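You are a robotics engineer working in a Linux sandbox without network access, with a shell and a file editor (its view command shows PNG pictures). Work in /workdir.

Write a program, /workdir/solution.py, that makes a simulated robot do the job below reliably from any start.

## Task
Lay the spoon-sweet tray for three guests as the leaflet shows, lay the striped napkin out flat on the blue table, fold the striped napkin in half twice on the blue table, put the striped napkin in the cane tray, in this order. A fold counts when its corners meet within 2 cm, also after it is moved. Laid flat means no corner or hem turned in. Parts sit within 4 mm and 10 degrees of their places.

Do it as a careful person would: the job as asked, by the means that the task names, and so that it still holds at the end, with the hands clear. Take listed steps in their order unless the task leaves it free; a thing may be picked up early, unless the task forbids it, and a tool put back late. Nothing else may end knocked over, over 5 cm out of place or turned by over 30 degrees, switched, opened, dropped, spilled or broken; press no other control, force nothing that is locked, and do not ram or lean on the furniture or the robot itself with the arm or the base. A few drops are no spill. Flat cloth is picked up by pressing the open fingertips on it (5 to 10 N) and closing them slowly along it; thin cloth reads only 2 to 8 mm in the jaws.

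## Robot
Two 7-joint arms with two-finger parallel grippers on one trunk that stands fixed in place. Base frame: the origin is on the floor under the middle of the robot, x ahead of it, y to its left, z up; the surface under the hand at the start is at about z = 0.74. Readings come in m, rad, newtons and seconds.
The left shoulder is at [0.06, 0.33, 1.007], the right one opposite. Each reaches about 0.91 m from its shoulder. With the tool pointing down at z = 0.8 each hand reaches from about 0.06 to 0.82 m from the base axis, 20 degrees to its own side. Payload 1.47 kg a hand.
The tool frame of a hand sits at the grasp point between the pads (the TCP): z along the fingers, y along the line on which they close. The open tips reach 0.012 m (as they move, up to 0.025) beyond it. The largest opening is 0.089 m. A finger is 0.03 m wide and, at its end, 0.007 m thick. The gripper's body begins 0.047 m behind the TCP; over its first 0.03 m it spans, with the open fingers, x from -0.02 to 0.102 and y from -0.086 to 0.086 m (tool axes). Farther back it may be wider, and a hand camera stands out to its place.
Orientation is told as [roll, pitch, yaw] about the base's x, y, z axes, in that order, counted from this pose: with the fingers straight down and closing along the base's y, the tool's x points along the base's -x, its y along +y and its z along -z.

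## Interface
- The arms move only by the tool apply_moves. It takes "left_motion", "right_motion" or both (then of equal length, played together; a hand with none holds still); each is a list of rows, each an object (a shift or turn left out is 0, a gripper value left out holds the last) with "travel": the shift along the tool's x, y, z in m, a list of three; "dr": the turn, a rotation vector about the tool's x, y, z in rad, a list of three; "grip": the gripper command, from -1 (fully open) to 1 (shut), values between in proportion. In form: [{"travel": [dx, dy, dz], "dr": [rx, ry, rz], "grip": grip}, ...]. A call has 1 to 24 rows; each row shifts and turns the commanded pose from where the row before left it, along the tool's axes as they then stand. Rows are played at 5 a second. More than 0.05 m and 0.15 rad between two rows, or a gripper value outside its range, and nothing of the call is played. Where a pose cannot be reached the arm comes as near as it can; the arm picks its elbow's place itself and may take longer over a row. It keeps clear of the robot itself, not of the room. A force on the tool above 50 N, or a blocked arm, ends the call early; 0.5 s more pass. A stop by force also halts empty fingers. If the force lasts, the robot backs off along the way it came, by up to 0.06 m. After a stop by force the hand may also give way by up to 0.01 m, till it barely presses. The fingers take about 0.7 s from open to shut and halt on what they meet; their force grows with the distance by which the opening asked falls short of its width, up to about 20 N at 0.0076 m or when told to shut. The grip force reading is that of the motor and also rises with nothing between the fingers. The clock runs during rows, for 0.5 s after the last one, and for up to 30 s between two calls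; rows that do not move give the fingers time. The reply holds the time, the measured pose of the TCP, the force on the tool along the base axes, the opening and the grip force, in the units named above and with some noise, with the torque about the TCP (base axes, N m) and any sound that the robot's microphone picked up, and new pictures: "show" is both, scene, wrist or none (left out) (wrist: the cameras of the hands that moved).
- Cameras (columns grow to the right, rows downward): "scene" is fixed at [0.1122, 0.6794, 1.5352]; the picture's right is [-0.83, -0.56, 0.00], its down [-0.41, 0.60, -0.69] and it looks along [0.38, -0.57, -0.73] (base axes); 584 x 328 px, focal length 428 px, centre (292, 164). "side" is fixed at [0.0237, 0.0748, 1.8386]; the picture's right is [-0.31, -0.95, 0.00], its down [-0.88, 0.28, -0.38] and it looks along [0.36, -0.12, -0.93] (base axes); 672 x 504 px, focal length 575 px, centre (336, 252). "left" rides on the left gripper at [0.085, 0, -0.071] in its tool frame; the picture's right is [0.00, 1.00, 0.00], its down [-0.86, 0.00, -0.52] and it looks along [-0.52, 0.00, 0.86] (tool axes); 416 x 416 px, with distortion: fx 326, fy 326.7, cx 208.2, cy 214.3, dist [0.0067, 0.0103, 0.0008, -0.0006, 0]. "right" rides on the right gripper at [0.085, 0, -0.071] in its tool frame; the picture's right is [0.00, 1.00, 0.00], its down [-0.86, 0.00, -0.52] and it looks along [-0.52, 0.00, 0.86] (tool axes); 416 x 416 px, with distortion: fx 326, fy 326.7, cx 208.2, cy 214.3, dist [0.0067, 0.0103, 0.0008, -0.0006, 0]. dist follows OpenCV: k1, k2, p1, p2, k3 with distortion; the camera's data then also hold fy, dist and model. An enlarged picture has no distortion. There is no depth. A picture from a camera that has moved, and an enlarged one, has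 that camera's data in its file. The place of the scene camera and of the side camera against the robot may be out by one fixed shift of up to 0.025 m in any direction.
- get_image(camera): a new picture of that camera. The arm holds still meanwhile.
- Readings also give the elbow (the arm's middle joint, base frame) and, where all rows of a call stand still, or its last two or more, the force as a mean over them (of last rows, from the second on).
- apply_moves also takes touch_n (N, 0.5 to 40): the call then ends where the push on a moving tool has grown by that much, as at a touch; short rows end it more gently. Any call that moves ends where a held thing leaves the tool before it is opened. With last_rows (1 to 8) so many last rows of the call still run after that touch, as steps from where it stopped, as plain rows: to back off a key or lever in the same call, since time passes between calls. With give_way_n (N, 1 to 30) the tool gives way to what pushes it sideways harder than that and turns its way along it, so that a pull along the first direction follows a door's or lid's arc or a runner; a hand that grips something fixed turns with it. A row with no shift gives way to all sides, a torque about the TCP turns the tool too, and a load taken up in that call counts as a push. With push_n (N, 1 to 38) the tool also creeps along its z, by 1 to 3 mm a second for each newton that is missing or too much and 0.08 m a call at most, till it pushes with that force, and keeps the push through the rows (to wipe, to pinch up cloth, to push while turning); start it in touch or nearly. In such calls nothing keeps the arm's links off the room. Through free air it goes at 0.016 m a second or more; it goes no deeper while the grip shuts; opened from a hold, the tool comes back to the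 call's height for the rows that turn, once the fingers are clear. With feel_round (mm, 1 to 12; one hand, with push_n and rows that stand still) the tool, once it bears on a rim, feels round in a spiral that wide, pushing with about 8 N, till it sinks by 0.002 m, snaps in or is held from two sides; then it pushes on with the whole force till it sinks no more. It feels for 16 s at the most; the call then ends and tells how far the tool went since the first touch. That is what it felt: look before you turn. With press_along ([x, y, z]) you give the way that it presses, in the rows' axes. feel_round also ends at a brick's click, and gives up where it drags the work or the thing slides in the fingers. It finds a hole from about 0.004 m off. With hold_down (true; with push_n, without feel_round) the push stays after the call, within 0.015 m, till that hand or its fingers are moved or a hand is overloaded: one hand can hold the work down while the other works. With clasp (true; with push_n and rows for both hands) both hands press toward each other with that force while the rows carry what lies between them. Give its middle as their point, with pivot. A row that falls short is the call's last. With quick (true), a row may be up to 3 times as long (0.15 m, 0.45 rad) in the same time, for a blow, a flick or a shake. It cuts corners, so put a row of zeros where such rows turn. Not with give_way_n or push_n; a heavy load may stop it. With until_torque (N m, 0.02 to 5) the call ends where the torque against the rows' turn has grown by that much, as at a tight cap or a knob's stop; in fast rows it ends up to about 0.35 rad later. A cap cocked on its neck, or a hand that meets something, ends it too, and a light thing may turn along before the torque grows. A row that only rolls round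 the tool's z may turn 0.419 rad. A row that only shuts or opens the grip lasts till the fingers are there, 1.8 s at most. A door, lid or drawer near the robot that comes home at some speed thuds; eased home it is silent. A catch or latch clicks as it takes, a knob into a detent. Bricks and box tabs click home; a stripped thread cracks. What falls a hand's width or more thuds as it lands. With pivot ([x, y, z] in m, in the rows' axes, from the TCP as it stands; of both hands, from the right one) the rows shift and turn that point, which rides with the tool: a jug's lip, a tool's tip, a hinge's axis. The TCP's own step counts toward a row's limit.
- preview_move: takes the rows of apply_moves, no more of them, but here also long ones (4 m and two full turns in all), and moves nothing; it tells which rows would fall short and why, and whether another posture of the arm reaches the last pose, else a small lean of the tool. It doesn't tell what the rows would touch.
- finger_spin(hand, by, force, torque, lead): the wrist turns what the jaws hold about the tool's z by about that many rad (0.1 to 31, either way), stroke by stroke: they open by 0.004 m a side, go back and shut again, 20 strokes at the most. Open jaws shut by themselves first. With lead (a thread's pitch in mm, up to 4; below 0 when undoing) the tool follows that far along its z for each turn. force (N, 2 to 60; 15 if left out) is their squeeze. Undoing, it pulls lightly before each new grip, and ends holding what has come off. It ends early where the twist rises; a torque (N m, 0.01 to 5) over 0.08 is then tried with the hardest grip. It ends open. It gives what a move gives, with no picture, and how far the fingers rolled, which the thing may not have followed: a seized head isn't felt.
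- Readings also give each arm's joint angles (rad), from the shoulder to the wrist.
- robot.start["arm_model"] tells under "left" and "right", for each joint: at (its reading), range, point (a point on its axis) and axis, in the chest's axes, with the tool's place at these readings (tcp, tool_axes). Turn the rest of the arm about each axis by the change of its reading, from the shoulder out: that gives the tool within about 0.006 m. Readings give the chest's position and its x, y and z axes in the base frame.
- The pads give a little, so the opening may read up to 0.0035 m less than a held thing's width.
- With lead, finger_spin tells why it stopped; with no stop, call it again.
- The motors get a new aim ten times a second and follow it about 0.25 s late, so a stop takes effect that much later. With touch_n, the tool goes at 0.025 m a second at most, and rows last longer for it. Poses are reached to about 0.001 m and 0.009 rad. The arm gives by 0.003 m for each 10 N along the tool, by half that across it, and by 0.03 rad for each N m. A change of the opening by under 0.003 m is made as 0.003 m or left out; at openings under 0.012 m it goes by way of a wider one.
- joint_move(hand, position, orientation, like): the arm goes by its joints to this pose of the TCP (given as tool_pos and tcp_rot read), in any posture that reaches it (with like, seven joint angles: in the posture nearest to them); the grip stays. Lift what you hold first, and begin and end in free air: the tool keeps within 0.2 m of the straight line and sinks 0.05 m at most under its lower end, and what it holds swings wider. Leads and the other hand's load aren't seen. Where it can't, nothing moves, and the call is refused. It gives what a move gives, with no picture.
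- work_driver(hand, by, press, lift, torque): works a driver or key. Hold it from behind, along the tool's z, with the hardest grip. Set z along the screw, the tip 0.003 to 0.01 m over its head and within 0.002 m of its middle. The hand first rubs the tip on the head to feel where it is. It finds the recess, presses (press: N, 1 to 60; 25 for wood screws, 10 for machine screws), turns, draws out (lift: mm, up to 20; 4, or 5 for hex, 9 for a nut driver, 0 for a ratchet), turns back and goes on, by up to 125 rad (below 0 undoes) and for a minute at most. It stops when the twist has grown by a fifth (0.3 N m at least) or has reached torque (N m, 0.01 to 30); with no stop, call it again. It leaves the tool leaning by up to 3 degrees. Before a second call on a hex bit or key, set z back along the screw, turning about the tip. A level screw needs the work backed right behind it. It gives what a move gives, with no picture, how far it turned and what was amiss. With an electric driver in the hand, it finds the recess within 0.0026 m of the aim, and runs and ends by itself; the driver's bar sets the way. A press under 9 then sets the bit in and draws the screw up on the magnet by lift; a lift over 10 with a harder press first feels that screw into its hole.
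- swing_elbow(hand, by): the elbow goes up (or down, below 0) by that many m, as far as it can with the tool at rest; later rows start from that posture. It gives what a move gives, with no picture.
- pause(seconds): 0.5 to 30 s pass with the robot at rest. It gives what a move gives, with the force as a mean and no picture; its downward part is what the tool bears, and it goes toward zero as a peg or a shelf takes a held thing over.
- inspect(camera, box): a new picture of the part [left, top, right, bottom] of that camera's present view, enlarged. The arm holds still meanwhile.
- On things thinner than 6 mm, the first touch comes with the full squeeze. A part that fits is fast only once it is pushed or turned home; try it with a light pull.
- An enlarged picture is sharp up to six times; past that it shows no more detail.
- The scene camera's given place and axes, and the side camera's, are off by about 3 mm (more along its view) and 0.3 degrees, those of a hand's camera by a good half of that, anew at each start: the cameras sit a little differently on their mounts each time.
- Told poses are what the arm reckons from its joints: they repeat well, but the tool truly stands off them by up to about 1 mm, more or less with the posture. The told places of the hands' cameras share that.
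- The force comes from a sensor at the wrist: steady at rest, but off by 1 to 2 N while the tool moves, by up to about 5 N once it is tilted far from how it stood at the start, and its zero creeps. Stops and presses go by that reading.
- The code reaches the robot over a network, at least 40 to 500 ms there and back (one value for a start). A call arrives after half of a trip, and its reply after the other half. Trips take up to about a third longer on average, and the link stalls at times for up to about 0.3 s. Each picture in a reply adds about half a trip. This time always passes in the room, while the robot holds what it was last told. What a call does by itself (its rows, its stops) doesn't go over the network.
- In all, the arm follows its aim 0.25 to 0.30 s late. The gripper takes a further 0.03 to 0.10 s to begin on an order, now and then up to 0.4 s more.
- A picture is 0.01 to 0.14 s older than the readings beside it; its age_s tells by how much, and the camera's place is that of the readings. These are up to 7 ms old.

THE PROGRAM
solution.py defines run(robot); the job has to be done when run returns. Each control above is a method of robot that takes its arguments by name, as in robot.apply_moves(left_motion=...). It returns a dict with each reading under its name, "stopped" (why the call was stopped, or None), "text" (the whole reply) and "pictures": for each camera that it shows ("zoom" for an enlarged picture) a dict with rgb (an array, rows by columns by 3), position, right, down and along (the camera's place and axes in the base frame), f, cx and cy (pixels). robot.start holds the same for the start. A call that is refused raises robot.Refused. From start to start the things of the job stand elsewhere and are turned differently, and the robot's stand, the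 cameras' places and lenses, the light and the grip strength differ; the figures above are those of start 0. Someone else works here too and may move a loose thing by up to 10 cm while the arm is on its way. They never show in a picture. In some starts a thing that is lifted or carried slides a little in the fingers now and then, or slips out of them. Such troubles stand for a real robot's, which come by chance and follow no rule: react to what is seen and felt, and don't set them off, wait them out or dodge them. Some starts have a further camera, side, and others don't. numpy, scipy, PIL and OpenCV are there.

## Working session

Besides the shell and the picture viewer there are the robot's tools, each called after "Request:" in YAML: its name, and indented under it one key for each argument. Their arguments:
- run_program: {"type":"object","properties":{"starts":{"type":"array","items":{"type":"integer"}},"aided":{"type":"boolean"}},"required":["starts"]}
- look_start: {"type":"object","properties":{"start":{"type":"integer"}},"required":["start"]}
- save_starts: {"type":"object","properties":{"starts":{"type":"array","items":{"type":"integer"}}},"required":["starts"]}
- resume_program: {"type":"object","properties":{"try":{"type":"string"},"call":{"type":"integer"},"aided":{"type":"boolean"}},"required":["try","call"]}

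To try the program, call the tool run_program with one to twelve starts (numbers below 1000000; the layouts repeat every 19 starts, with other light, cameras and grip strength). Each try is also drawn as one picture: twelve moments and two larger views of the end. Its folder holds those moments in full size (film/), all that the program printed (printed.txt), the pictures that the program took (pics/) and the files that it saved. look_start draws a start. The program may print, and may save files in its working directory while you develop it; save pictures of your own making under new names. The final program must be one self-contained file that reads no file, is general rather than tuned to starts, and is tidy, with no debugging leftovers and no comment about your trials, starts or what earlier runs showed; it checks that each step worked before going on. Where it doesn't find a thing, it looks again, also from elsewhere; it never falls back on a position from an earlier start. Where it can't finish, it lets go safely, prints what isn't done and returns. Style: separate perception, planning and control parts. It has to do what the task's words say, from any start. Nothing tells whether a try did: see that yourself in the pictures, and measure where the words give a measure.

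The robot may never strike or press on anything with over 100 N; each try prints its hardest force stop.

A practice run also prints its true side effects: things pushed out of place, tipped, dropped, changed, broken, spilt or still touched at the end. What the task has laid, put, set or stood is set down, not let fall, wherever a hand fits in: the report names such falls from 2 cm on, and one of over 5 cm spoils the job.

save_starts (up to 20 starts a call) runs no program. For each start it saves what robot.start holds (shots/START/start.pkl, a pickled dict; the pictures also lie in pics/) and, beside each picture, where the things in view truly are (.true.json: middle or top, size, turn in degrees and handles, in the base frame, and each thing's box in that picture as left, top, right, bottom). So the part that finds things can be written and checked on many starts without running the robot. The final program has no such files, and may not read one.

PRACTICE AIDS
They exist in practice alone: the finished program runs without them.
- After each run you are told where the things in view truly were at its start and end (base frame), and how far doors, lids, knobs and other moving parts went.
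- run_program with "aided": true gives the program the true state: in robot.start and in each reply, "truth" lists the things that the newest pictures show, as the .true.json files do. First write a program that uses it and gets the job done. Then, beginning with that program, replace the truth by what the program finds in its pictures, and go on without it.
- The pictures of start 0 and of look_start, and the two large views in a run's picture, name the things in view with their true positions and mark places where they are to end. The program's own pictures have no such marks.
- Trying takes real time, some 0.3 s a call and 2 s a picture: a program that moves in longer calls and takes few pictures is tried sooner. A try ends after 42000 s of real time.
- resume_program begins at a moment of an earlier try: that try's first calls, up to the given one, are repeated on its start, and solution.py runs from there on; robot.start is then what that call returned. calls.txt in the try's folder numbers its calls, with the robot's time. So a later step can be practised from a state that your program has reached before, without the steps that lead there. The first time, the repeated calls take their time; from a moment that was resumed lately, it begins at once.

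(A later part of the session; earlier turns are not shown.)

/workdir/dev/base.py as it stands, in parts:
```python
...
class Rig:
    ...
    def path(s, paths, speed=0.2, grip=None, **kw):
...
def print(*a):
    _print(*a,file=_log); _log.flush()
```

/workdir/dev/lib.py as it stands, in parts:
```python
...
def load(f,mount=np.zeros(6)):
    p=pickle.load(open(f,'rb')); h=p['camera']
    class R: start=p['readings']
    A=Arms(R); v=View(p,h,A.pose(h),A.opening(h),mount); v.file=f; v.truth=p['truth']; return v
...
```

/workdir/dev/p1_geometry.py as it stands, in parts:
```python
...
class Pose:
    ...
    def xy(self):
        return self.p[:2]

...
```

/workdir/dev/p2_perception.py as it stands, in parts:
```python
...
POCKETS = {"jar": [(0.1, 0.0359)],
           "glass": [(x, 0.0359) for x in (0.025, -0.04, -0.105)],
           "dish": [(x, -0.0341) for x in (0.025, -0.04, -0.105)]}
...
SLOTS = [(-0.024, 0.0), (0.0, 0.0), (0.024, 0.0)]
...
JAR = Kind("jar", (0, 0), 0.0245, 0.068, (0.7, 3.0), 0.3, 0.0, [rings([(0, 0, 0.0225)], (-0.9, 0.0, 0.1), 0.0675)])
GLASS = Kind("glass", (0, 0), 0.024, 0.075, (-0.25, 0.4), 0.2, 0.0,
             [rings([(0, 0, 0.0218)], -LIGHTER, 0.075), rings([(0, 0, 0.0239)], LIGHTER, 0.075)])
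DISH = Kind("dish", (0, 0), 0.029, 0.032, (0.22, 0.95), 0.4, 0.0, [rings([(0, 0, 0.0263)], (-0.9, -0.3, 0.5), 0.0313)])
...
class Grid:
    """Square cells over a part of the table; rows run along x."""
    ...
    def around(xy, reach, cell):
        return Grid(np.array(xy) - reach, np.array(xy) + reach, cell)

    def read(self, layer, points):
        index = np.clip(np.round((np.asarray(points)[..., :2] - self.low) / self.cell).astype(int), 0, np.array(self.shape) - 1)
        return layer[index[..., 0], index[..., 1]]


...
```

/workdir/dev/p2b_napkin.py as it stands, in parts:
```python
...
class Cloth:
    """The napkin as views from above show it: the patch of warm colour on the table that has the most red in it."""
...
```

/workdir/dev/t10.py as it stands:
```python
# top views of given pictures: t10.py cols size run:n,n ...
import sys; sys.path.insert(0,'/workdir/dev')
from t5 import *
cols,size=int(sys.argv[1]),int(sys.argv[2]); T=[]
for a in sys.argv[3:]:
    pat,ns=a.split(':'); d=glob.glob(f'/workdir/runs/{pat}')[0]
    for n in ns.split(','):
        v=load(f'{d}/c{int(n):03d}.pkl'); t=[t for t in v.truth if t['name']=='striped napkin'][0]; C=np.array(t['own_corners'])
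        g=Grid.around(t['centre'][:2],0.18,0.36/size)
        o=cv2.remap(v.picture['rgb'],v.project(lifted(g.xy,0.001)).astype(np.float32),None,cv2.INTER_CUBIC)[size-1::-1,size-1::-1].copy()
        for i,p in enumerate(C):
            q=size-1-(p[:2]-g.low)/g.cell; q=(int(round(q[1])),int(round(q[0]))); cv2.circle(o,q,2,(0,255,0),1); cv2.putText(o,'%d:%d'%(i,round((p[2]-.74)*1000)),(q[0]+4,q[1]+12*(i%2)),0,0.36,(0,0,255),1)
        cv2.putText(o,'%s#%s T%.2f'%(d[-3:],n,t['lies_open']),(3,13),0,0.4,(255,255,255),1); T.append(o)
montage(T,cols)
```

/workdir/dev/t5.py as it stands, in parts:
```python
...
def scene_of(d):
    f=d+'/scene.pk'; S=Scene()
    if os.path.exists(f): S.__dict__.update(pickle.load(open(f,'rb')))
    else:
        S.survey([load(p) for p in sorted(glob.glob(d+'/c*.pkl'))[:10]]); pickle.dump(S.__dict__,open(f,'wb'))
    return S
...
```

View /workdir/v/a.png

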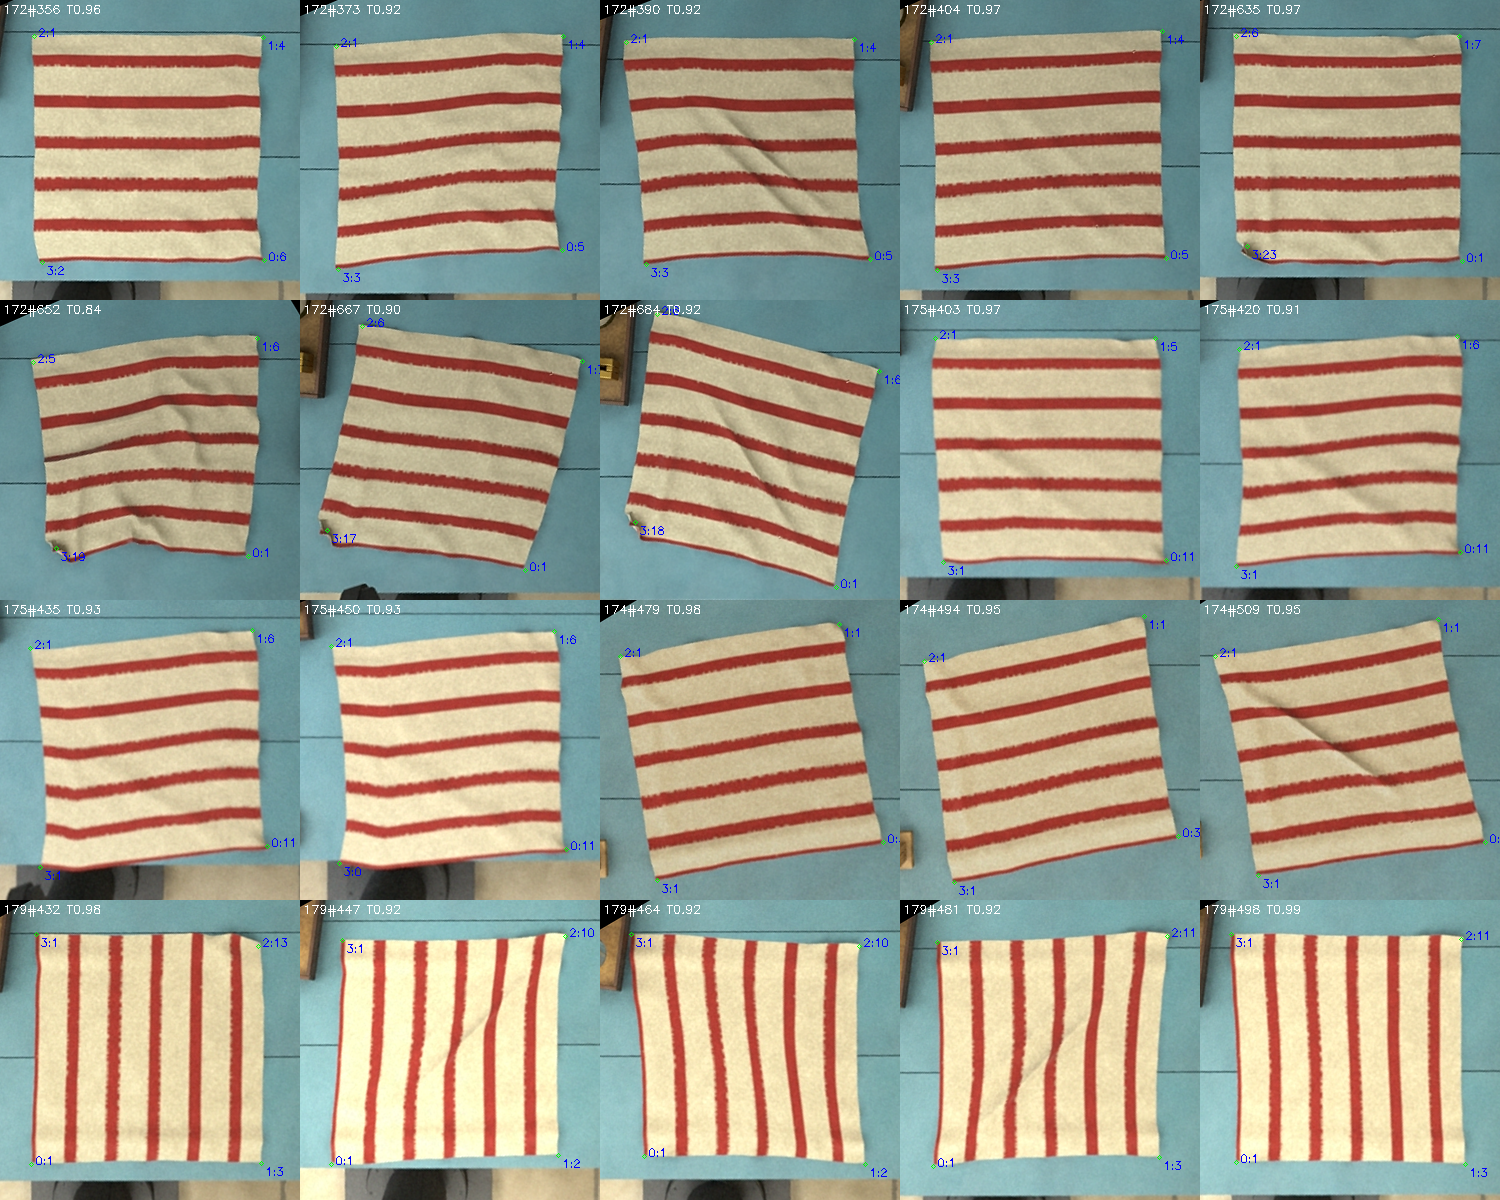

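```bash
cd /workdir; export OMP_NUM_THREADS=1; sed -i 's/g=Grid.around(t\[.centre.\]\[:2\],0.18,0.36\/size)/W=0.18 if t["lies_open"]>0.36 else 0.115; g=Grid.around(t["centre"][:2],W,2*W\/size)/; s/(q\[0\]+4,q\[1\]+12\*(i%2))/(q[0]+4-34*(i>1),q[1]-3+15*(i%2))/' dev/t10.py; python3 dev/t10.py 6 250 '032_start172:422,439' '032_start173:590,607' '032_start174:585,599,707,722' '032_start176:499,513' '032_start179:727,741' '032_start183:353,367,552,567' '032_start173:337' '032_start176:351'; for x in 172:422 173:590 174:585 174:707 179:727 183:552; do grep -A22 "^SNAP view ${x#*:} " runs/032_start${x%:*}/log.txt | grep -E "^FOLD|work_jaws<pinch_up<fold" | cut -c1-200; done
```

```text
FOLD Line(0.490 -0.074 y-0.04 s0.127 h0.100 t0.0) Line(0.536 -0.126 y-0.04 s0.124 h0.008 t-0.3) 0.0101
  #429 t876/1340 work_jaws<pinch_up<fold L P(0.4990 -0.0130 h0.0270 y4.67 l0.01,-0.02) F[-1.7,-0.3,20.3] w0.0032 g28 R P(0.4911 -0.1337 h0.0264 y1.53 l0.01,0.01) F[-1.7,0.5,19.2] w0.0060 g5
FOLD Line(0.460 -0.190 y0.09 s0.128 h0.100 t0.0) Line(0.493 -0.139 y0.09 s0.125 h0.008 t-0.3) 0.0099
  #597 t1593/2819 work_jaws<pinch_up<fold L P(0.4559 -0.1314 h0.0262 y4.80 l0.01,-0.02) F[-2.8,0.5,20.4] w0.0073 g4 R P(0.4696 -0.2515 h0.0261 y1.66 l0.01,-0.00) F[-1.7,-0.1,19.3] w0.0039 g8
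FOLD Line(0.479 -0.021 y0.13 s0.127 h0.100 t0.0) Line(0.523 -0.007 y0.13 s0.124 h0.008 t-0.5) 0.0102
  #592 t1126/1709 work_jaws<pinch_up<fold L P(0.4753 0.0366 h0.0255 y4.84 l0.02,-0.01) F[0.3,-1.5,19.9] w0.0048 g4 R P(0.4915 -0.0813 h0.0265 y1.71 l0.01,0.01) F[-1.3,-0.4,19.9] w0.0084 g6
FOLD Line(0.478 -0.021 y0.19 s0.127 h0.100 t0.0) Line(0.523 -0.015 y-0.06 s0.124 h0.008 t-0.5) 0.01
  #714 t1485/2538 work_jaws<pinch_up<fold L P(0.4700 0.0409 h0.0265 y4.90 l0.01,-0.01) F[0.1,0.8,20.3] w0.0055 g2 R P(0.4939 -0.0801 h0.0265 y1.77 l0.01,0.01) F[0.8,0.4,19.3] w0.0065 g4
FOLD Line(0.486 -0.031 y-0.04 s0.125 h0.100 t0.0) Line(0.530 -0.031 y0.21 s0.122 h0.008 t-0.5) 0.0076
  #734 t1873/4322 work_jaws<pinch_up<fold L P(0.4938 0.0295 h0.0267 y4.68 l0.01,-0.01) F[-0.8,0.5,21.7] w0.0032 g28 R P(0.4886 -0.0901 h0.0252 y1.53 l0.01,0.01) F[0.4,-0.7,18.0] w0.0019 g28
FOLD Line(0.460 -0.098 y-0.50 s0.125 h0.100 t0.0) Line(0.505 -0.119 y-0.25 s0.122 h0.008 t-0.3) 0.0084
  #559 t1340/2380 work_jaws<pinch_up<fold L P(0.4927 -0.0460 h0.0270 y4.21 l0.01,-0.01) F[-1.6,2.0,19.6] w0.0072 g4 R P(0.4322 -0.1503 h0.0257 y1.08 l0.01,0.01) F[-2.3,0.8,21.8] w0.0020 g25
```

View /workdir/v/a.png

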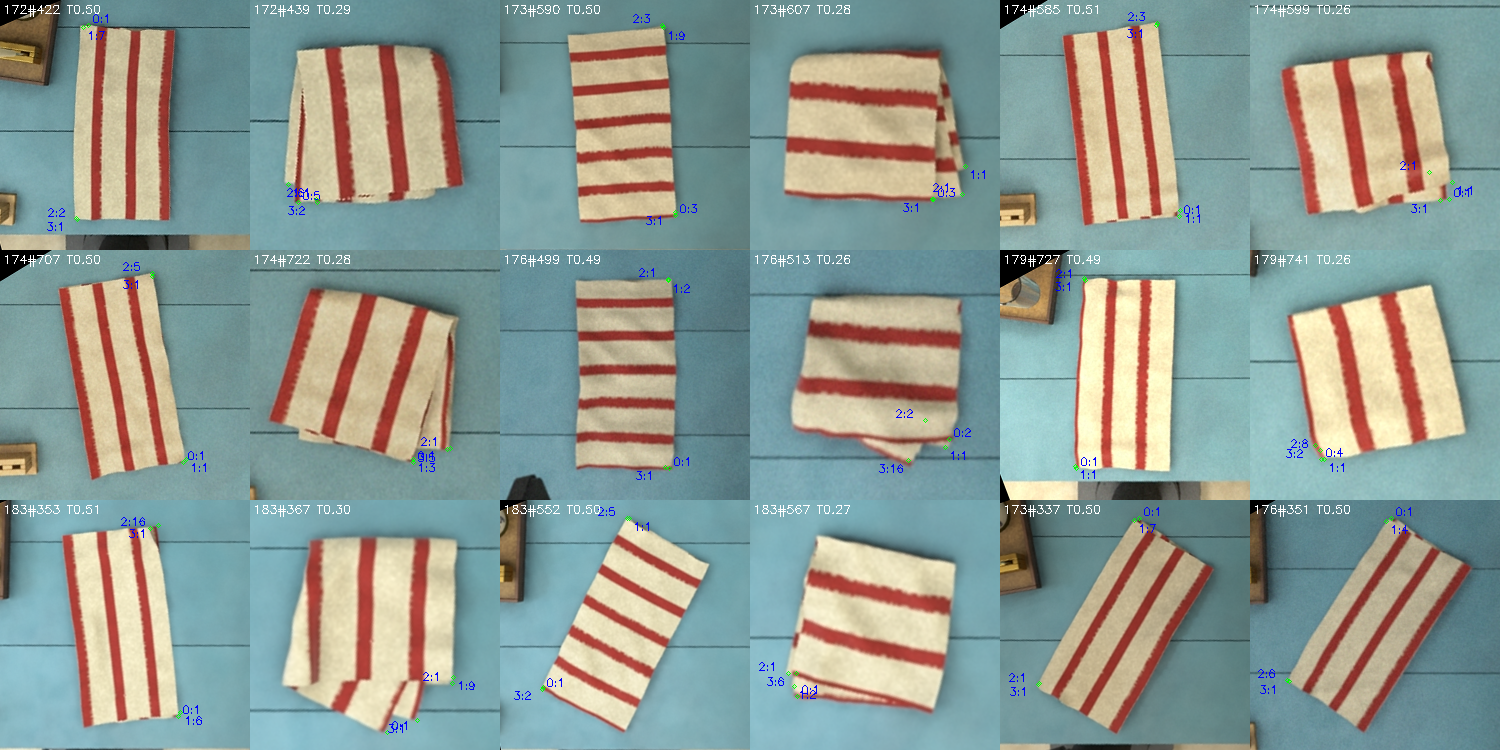

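```bash
cd /workdir; export OMP_NUM_THREADS=1; cat > dev/t12.py <<'E'
# near-flat views: how far each true corner lies inside the outline (turned), cached masks
import sys; sys.path.insert(0,'/workdir/dev')
from t5 import *
def cloths(pat,least=0.0):
    for d in sorted(glob.glob('/workdir/runs/'+pat),key=lambda s:int(s.split('start')[-1])):
        S=None; act=''
        for l in open(d+'/log.txt'):
            if l.startswith(('SMOOTH','TUG','FOLD','STOW','EDGE','WIPE','FLIP')): act=l[:2]
            if l.startswith('SETBACK'): act='x'
            if not l.startswith('SNAP view') or float(l.split()[4])<least: continue
            n=int(l.split()[2]); v=load(f'{d}/c{n:03d}.pkl'); t=[t for t in v.truth if t['name']=='striped napkin']
            if not t: continue
            t=t[0]
            if not S:
                S=scene_of(d); S.loose=[]; S.seated=[(k,p) for k in (JAR,GLASS,DISH) for p in POCKETS[k.name]]; S.forks_in_block=[]; S.forks_in_rack=list(SLOTS)
                if S.leaflet and S.leaflet.xy[0]<0.65: S.leaflet=None
            for name,th in (('cane tray',S.basket),('serving tray',S.tray),('fork block',S.block)):
                for q in v.truth:
                    if q['name']==name: th.xy=np.array((q.get('top') or q['centre'])[:2])
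            if not any(q['name']=='cane tray' for q in v.truth): S.basket.xy=np.array([5.,5.])
            yield d,n,act,v,t,Cloth([v],Grid.around(t['centre'][:2],0.26,0.001),S)
if __name__=='__main__':
    last=None
    for d,n,act,v,t,c in cloths(sys.argv[1],0.86):
        if d!=last: print('\n'+d[-3:],end=' '); last=d
        C=np.array(t['own_corners']); I=c.grid.read(c.inside,C)*1000
        print('%s#%d:%s'%(act[:1],n,','.join('%d%s%d'%(i,'o' if C[i,2]>0.7435 else 'u',I[i]) for i in range(4) if I[i]>5.5) or '-'),end=' ')
E
python3 dev/t12.py '03[12]*'
```

```text
160 E#365:2u28 E#382:- E#401:- E#467:- E#486:- E#504:- E#526:- E#543:- 
163 E#354:- E#374:- E#392:- E#412:- E#430:- E#447:- 
164 E#317:- E#335:- E#352:- E#369:- 
165 E#601:2u8 E#620:- E#766:1o7,3u12 E#788:1o7,3u10 
166 E#375:- 
167 E#437:- E#456:- E#476:- E#496:- 
168 E#518:1u6 E#535:1u6 E#553:1u6 E#570:1u5 E#587:1u5 E#604:1u5 E#624:1u6 E#641:1u5 E#658:- E#675:- E#692:- E#709:1u6 
169 E#318:2o6 E#337:3o13 E#357:3o16 E#377:3o14 E#394:3o15 E#411:3o15 E#431:0u5,3o15 E#448:3o15 E#468:3o15 E#485:3o16 
170 E#598:1u6,3u19 E#620:1u7 E#640:1u6 E#662:1u7 
172 E#356:- S#373:- S#390:- S#404:- E#528:- S#543:- E#635:3o7 S#652:- S#667:3o7 S#684:3o6 
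173 E#301:- E#322:- E#354:- E#386:- E#431:3u32 E#464:- S#479:- S#494:- S#508:- S#525:- S#542:- E#559:- S#574:- 
174 E#460:- E#479:- S#494:- S#509:- S#523:- S#538:- S#553:- E#570:- E#672:2u21 E#693:- 
175 E#403:- S#420:- S#435:- S#450:- E#485:- S#500:- S#517:- E#555:1u21 E#573:- S#590:- S#605:- E#626:- S#641:- S#656:- S#673:- E#693:- E#726:- S#741:- 
176 E#333:- E#402:- S#417:- S#434:- E#469:0o5 S#484:0o5 
177 E#448:1o11 S#463:- E#496:- S#511:- E#530:- S#547:- S#564:- S#579:- 
178 E#532:2u16,3o11 E#569:- E#689:- E#706:- S#723:- x#742:- E#759:- S#774:- E#806:- E#824:- S#839:- E#858:- 
179 E#412:2u27 E#432:- S#447:- S#464:- S#481:- S#498:- E#712:- 
180 E#714:3o21 
181 E#595:- S#610:- S#627:- S#643:- S#658:- S#672:- E#690:- S#705:- S#722:- S#737:- S#751:- S#768:- E#787:- S#802:- S#818:- S#833:- S#848:- 
182 E#312:1u11 E#332:1u11 E#602:1u25 E#648:1u17 E#669:2u13 S#686:- 
183 E#320:2u5 E#337:- E#440:- S#457:- S#474:- S#491:- S#506:- S#518:- E#538:- E#629:- S#644:- S#661:- 
```

```bash
cd /workdir; ls; ls dev; wc -l dev/p*.py
```

```text
dev
layouts.pk
pics
runs
shots
solution.py
start0
v
_var.py
base.py
build.py
cam.py
cl.py
cs.sh
debug.py
ed.py
layouts.pk
lib.py
m1.py
m2.py
m3.py
m4.py
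m5.py
m6.py
m7.py
m8.py
maps.py
mk.sh
mock.py
mont.py
moves.py
n1.py
n2.py
n3.py
old
ortho.py
p1_geometry.py
p2_perception.py
p2b_napkin.py
p3_planning.py
p3b_napkin.py
p4_control.py
p5_tray.py
p6_napkin.py
p9_run.py
pk.py
raw.py
snaps.py
state_157.pk
sum.sh
t1.py
t10.py
t11.py
t12.py
t2.py
t3.py
t4.py
t5.py
t6.py
t7.py
t8.py
t9.py
tickets
x_measure.py
x_survey.py
xa.py
xb.py
xc.py
xd.py
xe.py
xf.py
xg.py
xlib.py
xlib2.py
  163 dev/p1_geometry.py
  420 dev/p2_perception.py
  135 dev/p2b_napkin.py
  140 dev/p3_planning.py
  322 dev/p3b_napkin.py
  207 dev/p4_control.py
  198 dev/p5_tray.py
  283 dev/p6_napkin.py
   12 dev/p9_run.py
    7 dev/pk.py
 1887 total
```

```bash
cd /workdir/dev; cat p1_geometry.py; cat p2b_napkin.py
```

```text
"""Lays the spoon-sweet tray, then spreads, folds and stows the striped napkin."""
import copy
import itertools
from dataclasses import dataclass, field, replace

import cv2
import numpy as np
from scipy import ndimage, optimize
from scipy.spatial.transform import Rotation

# ======================================================================================
# Geometry
# ======================================================================================

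TABLE_Z = 0.74
HANDS = ("left", "right")
SIDE = {"left": 1, "right": -1}
SHOULDER = {"left": np.array([0.06, 0.33, 1.007]), "right": np.array([0.06, -0.33, 1.007])}
TOOL_DOWN = np.diag([-1.0, 1.0, -1.0])
CAMERA_AT = np.array([0.085, 0.0, -0.071])
CAMERA_PITCH = 0.543
MAX_OPENING = 0.0887
UP = np.array([0.0, 0.0, 1.0])


class Trouble(Exception):
    """A step that cannot be completed."""


def wrap(angle, period=2 * np.pi):
    return (angle + period / 2) % period - period / 2


def unit(v):
    v = np.asarray(v, float)
    return v / max(np.linalg.norm(v), 1e-12)


def heading(angle):
    return np.array([np.cos(angle), np.sin(angle)])


def bearing(v):
    return float(np.arctan2(v[1], v[0]))


def turn2(angle):
    c, s = np.cos(angle), np.sin(angle)
    return np.array([[c, -s], [s, c]])


def dist(a, b):
    return float(np.linalg.norm(np.asarray(a, float) - np.asarray(b, float)))


def lifted(xy, height):
    """Table points raised to a height over the table top."""
    xy = np.asarray(xy, float)[..., :2]
    z = np.broadcast_to(TABLE_Z + np.asarray(height, float), xy.shape[:-1])
    return np.concatenate([xy, z[..., None]], -1)


def rotation(vector):
    return cv2.Rodrigues(np.asarray(vector, float))[0]


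class Pose:
    """A tool pose: place, turn about the vertical, and the way the fingers lean from straight down."""

    def __init__(self, p, yaw=0.0, lean=(0.0, 0.0)):
        self.p, self.yaw, self.lean = np.array(p, float), float(yaw), np.array(lean, float)
        self.R = rotation([self.lean[1], -self.lean[0], 0.0]) @ rotation([0.0, 0.0, self.yaw]) @ TOOL_DOWN

    @staticmethod
    def from_axes(p, R, near_yaw):
        z = R[:, 2]
        lean = unit(z[:2]) * np.arctan2(np.hypot(z[0], z[1]), -z[2])
        upright = rotation([lean[1], -lean[0], 0.0]).T @ R @ TOOL_DOWN
        return Pose(p, near_yaw + wrap(bearing(upright[:, 0]) - near_yaw), lean)

    @property
    def xy(self):
        return self.p[:2]

    @property
    def height(self):
        return self.p[2] - TABLE_Z

    def at(self, p):
        return Pose(p, self.yaw, self.lean)

    def moved(self, xy=(0.0, 0.0), up=0.0):
        return self.at(self.p + [xy[0], xy[1], up])

    def at_height(self, height):
        return self.at(lifted(self.p, height))

    def mix(self, other, t):
        return Pose(self.p + (other.p - self.p) * t, self.yaw + (other.yaw - self.yaw) * t,
                    self.lean + (other.lean - self.lean) * t)


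def arm_links(hand, pose):
    """With the elbow up: the wrist's place from the shoulder, and the ways of the forearm and of the link after it."""
    z = pose.R[:, 2]
    flange = pose.p - 0.247 * z - SHOULDER[hand]
    out = unit([flange[0], flange[1], 0.0])
    link = unit(out - (out @ z) * z)
    for _ in range(4):
        wrist = flange - 0.076 * link
        span = np.linalg.norm(wrist)
        ahead = wrist / span
        upward = unit(UP - ahead[2] * ahead)
        dip = np.arccos(np.clip((0.3512 ** 2 + span ** 2 - 0.2977 ** 2) / (2 * 0.3512 * span), -1, 1)) + 0.2225
        forearm = np.cos(dip) * ahead - np.sin(dip) * upward
        link = unit(forearm - (forearm @ z) * z)
    return wrist, forearm, link


def arm_posture(hand, pose):
    """The distance from shoulder to wrist, the wrist's bend, and the tool's turn on the wrist."""
    wrist, forearm, link = arm_links(hand, pose)
    bend = np.arccos(np.clip(forearm @ pose.R[:, 2], -1, 1)) * np.sign(link[:2] @ wrist[:2])
    turn = np.arctan2(link @ -pose.R[:, 1], link @ -pose.R[:, 0]) % (2 * np.pi)
    return np.linalg.norm(wrist), bend, turn


def arms_apart(poses):
    """The room between the two arms, from the shoulders to the hands' cameras."""
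    points, radii = [], np.array([0.115, 0.1, 0.09] + [0.055] * 7 + [0.05, 0.045, 0.025])
    for hand in HANDS:
        pose, (wrist, forearm, _) = poses[hand], arm_links(hand, poses[hand])
        points.append(np.vstack([SHOULDER[hand] + np.outer((0.0, 0.33, 0.66), wrist - 0.28 * forearm),
                                 SHOULDER[hand] + wrist - np.outer((0.28, 0.21, 0.14, 0.07, 0.0), forearm),
                                 pose.p - np.outer((0.247, 0.18, 0.12, 0.07), pose.R[:, 2]), pose.p + pose.R @ CAMERA_AT]))
    return (np.linalg.norm(points[0][:, None] - points[1], axis=-1) - radii[:, None] - radii).min()


def reach_margin(hand, pose):
    """Positive where the arm takes the pose with room to spare; roughly in metres."""
    span, bend, turn = arm_posture(hand, pose)
    return min(0.638 - span, span - 0.165, 0.1 * (bend - 0.2), 0.1 * (np.pi - 0.35 - abs(turn - np.pi)))


def wound(hand, pose):
    """The same pose, with its yaw counted on the branch that the wrist's last joint can follow."""
    ahead = bearing(pose.p - 0.2 * pose.R[:, 2] - SHOULDER[hand])
    near = ahead + arm_posture(hand, pose)[2]
    return Pose(pose.p, near + wrap(pose.yaw - near), pose.lean)


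def viewing_pose(target, distance, yaw, slant, row=0.0):
    """The tool pose whose camera sees a point from that distance, `slant` off the vertical toward `yaw`,
    `row` rad above the picture's middle."""
    pose = Pose([0, 0, 0], yaw, heading(yaw) * (slant + row - CAMERA_PITCH))
    sight = np.append(heading(yaw) * np.sin(slant), -np.cos(slant))
    return pose.at(np.asarray(target, float) - distance * sight - pose.R @ CAMERA_AT)


def tip_length(opening):
    """How far the fingertips reach beyond the TCP."""
    return float(np.interp(opening, [0.0, 0.02, 0.04, 0.05, 0.062, 0.075, MAX_OPENING],
                           [0.0248, 0.025, 0.024, 0.0228, 0.0208, 0.0175, 0.012]))


NAPKIN_SIDE = 0.27
NAPKIN = Kind("napkin", (NAPKIN_SIDE / 2, NAPKIN_SIDE / 2), 0.0, 0.002, period=np.pi / 2)
SHAPES = NAPKIN_SIDE * np.array([(1, 1), (1, 0.5), (0.5, 0.5)])
DEEPEST_FLAWS, MOST_OVERSIZE = (0.008, 0.011, 0.009), (0.022, 0.013, 0.013)
STRIPE_FROM_HEM = {True: 0.0445, False: 0.032}
REDNESS = np.array([1.0, -1.0, 0.0])


def is_cloth(colour):
    return colour @ WARMTH > 0.3


def patch(xs, ys):
    return np.array(list(itertools.product(np.atleast_1d(xs), np.atleast_1d(ys))))


@dataclass
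class Tip:
    """A place where the napkin's outline juts out: the way it points, the angle that the outline turns by,
    and how much it looks like one of the napkin's own corners."""
    xy: np.ndarray
    outward: np.ndarray
    turn: float
    likeness: float


@dataclass
class Flaw:
    """A place on the napkin's proper outline, and how far inside of it the cloth ends."""
    xy: np.ndarray
    outward: np.ndarray
    depth: float


class Cloth:
    """The napkin as views from above show it: the patch of warm colour on the table that has the most red in it."""

    def __init__(self, views, grid, scene):
        self.grid = grid
        in_picture = colour_field(views, grid, 0.001, lambda colour: 1) > 0
        views = [view.without(scene.solids()) for view in views]
        warm = colour_field(views, grid, 0.001, is_cloth) * (scene.table.gap(grid.xy) < -0.002)
        self.red = colour_field(views, grid, 0.001, lambda colour: np.clip((colour @ REDNESS - 0.5) / 0.4, 0, 1))
        labels, count = ndimage.label(ndimage.binary_opening(warm > 0.5, iterations=2))
        reds = ndimage.sum_labels(self.red, labels, np.arange(1, count + 2))
        self.mask = ndimage.binary_fill_holes(labels == reds.argmax() + 1)
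        self.share = self.mask.sum() * (grid.cell / NAPKIN_SIDE) ** 2
        self.found = self.share > 0.08
        self.whole = self.found and in_picture[ndimage.binary_dilation(self.mask, iterations=3)].all()
        self.inside = (ndimage.distance_transform_edt(self.mask) - ndimage.distance_transform_edt(~self.mask)) * grid.cell
        if self.found:
            self.centre = grid.xy[self.mask].mean(0)
            self.outline = grid.xy[self.mask & ~ndimage.binary_erosion(self.mask)]

    def box(self):
        return box_round(self.outline)

    def corners(self):
        """The outline's four outermost points, counterclockwise."""
        ways = heading(self.box().yaw + (np.arange(4) + 0.5) * np.pi / 2)
        return self.outline[(self.outline @ ways).argmax(0)]

    def tips(self):
        """The places that stay outermost over a wide range of directions, counterclockwise."""
        ways = heading(np.arange(120) * np.pi / 60)
        outermost, tips = self.outline[(self.outline @ ways).argmax(0)], []
        close = np.linalg.norm(outermost[:, None] - outermost, axis=-1) < 0.008
        while close.sum(1).max() >= 8:
            group = close[close.sum(1).argmax()].copy()
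            outward = unit(ways[:, group].sum(1))
            xy = self.outline[(self.outline @ outward).argmax()]
            tips.append(Tip(xy, outward, group.sum() * np.pi / 60, self.corner_likeness(xy)))
            close[group] = close[:, group] = False
        return sorted(tips, key=lambda tip: bearing(tip.outward))

    def corner_likeness(self, xy):
        """How well two hems at a right angle, with the first stripe at its proper distance, fit at a point."""
        spots = xy + patch((-0.002, 0, 0.002), (-0.002, 0, 0.002))
        angles, short, best = np.arange(0, 2 * np.pi, 0.06), np.linspace(0.003, 0.024, 6), 0.0
        cloth, red = self.mask.astype(np.float32), self.red
        for red_hem, mirror in itertools.product((True, False), (1, -1)):
            stripe = STRIPE_FROM_HEM[red_hem]
            long = np.linspace(0.003, stripe + 0.005, 10)
            tests = [(1 - cloth, patch(short - 0.004, (-0.003, -0.007))), (1 - cloth, patch((-0.003, -0.007), long - 0.004)),
                     (cloth, patch(short, 0.002)), (cloth, patch(0.002, long)),
                     (cloth - red, patch(short[:4], np.linspace(0.008, stripe - 0.01, 4))),
                     (red, patch(short[:4], (stripe - 0.003, stripe + 0.003))),
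                     (0.3 + 0.7 * red if red_hem else 1 - red, patch(short, 0.0015))]
            axes = np.stack([heading(angles).T, mirror * heading(angles + np.pi / 2).T], 1)
            shares = [self.grid.read(layer, spots[:, None, None] + points @ axes).mean(-1) for layer, points in tests]
            best = max(best, np.prod(shares, 0).max())
        return best

    def rectangle(self, sides):
        """The rectangle with these sides that most of the outline agrees with."""
        kind, box = Kind("napkin", np.array(sides) / 2 + 0.002, 0.0, 0.0), self.box()
        fits = [optimize.least_squares(lambda x: Thing(kind, x[:2], x[2]).gap(self.outline), (*box.xy, box.yaw + turn),
                                       loss="cauchy", f_scale=0.004, x_scale=(1, 1, 7)) for turn in (0, np.pi / 2)]
        best = min(fits, key=lambda fit: fit.cost).x
        return Thing(kind, best[:2], best[2])

    def flaw(self, sides):
        """Where the napkin falls shortest of a rectangle with these sides."""
        whole, steps = self.rectangle(sides), np.linspace(-1, 1, 41)
        spots = whole.outward(np.vstack([patch((-1, 1), steps), patch(steps, (-1, 1))]) * whole.kind.half)
        worst = spots[self.grid.read(self.inside, spots).argmin()]
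        ranges = np.linalg.norm(self.outline - worst, axis=1)
        return Flaw(worst, unit(worst - self.outline[ranges < 1.15 * ranges.min() + 1e-4].mean(0)), -self.grid.read(self.inside, worst))

    def lies_folded(self, folds):
        """Whether the outline is that of the napkin folded so many times, with no corner or hem turned in."""
        over = 2 * np.sort(self.box().kind.half) - np.sort(SHAPES[folds])
        return -0.008 < over.min() and over.max() < MOST_OVERSIZE[folds] and self.flaw(SHAPES[folds]).depth < DEEPEST_FLAWS[folds]

    def agrees_with(self, view, scene):
        """Whether a closer view still shows the napkin's edge where it was."""
        colour, seen = view.without(scene.solids()).sample(lifted(self.grid.xy, 0.001))
        band = seen & (np.abs(np.abs(self.inside) - 0.012) < 0.005) & (scene.table.gap(self.grid.xy) < -0.005)
        return band.sum() < 300 or (is_cloth(colour) == self.mask)[band].mean() > (0.85 if self.share > 0.9 else 0.72)


def stripes_in(view, scene):
    """The smallest rectangle round the napkin's stripes near the cane tray, or None if none lie in that tray."""
    grid = Grid.around(scene.basket.xy, 0.16, 0.001)
    view = view.without([solid for solid in scene.solids() if solid is not scene.basket])
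    red = grid.xy[ndimage.binary_opening(colour_field([view], grid, 0.01, lambda colour: colour @ REDNESS > 1.0) > 0.5, iterations=2)]
    if (scene.basket.gap(red) < -0.01).sum() > 200:
        return box_round(red)


def lies_stowed(stripes, basket):
    return (stripes is not None and basket.gap(stripes.corners()).max() < 0.0
            and 0.045 < min(stripes.kind.half) and abs(max(stripes.kind.half) - NAPKIN_SIDE / 4) < 0.011)
```

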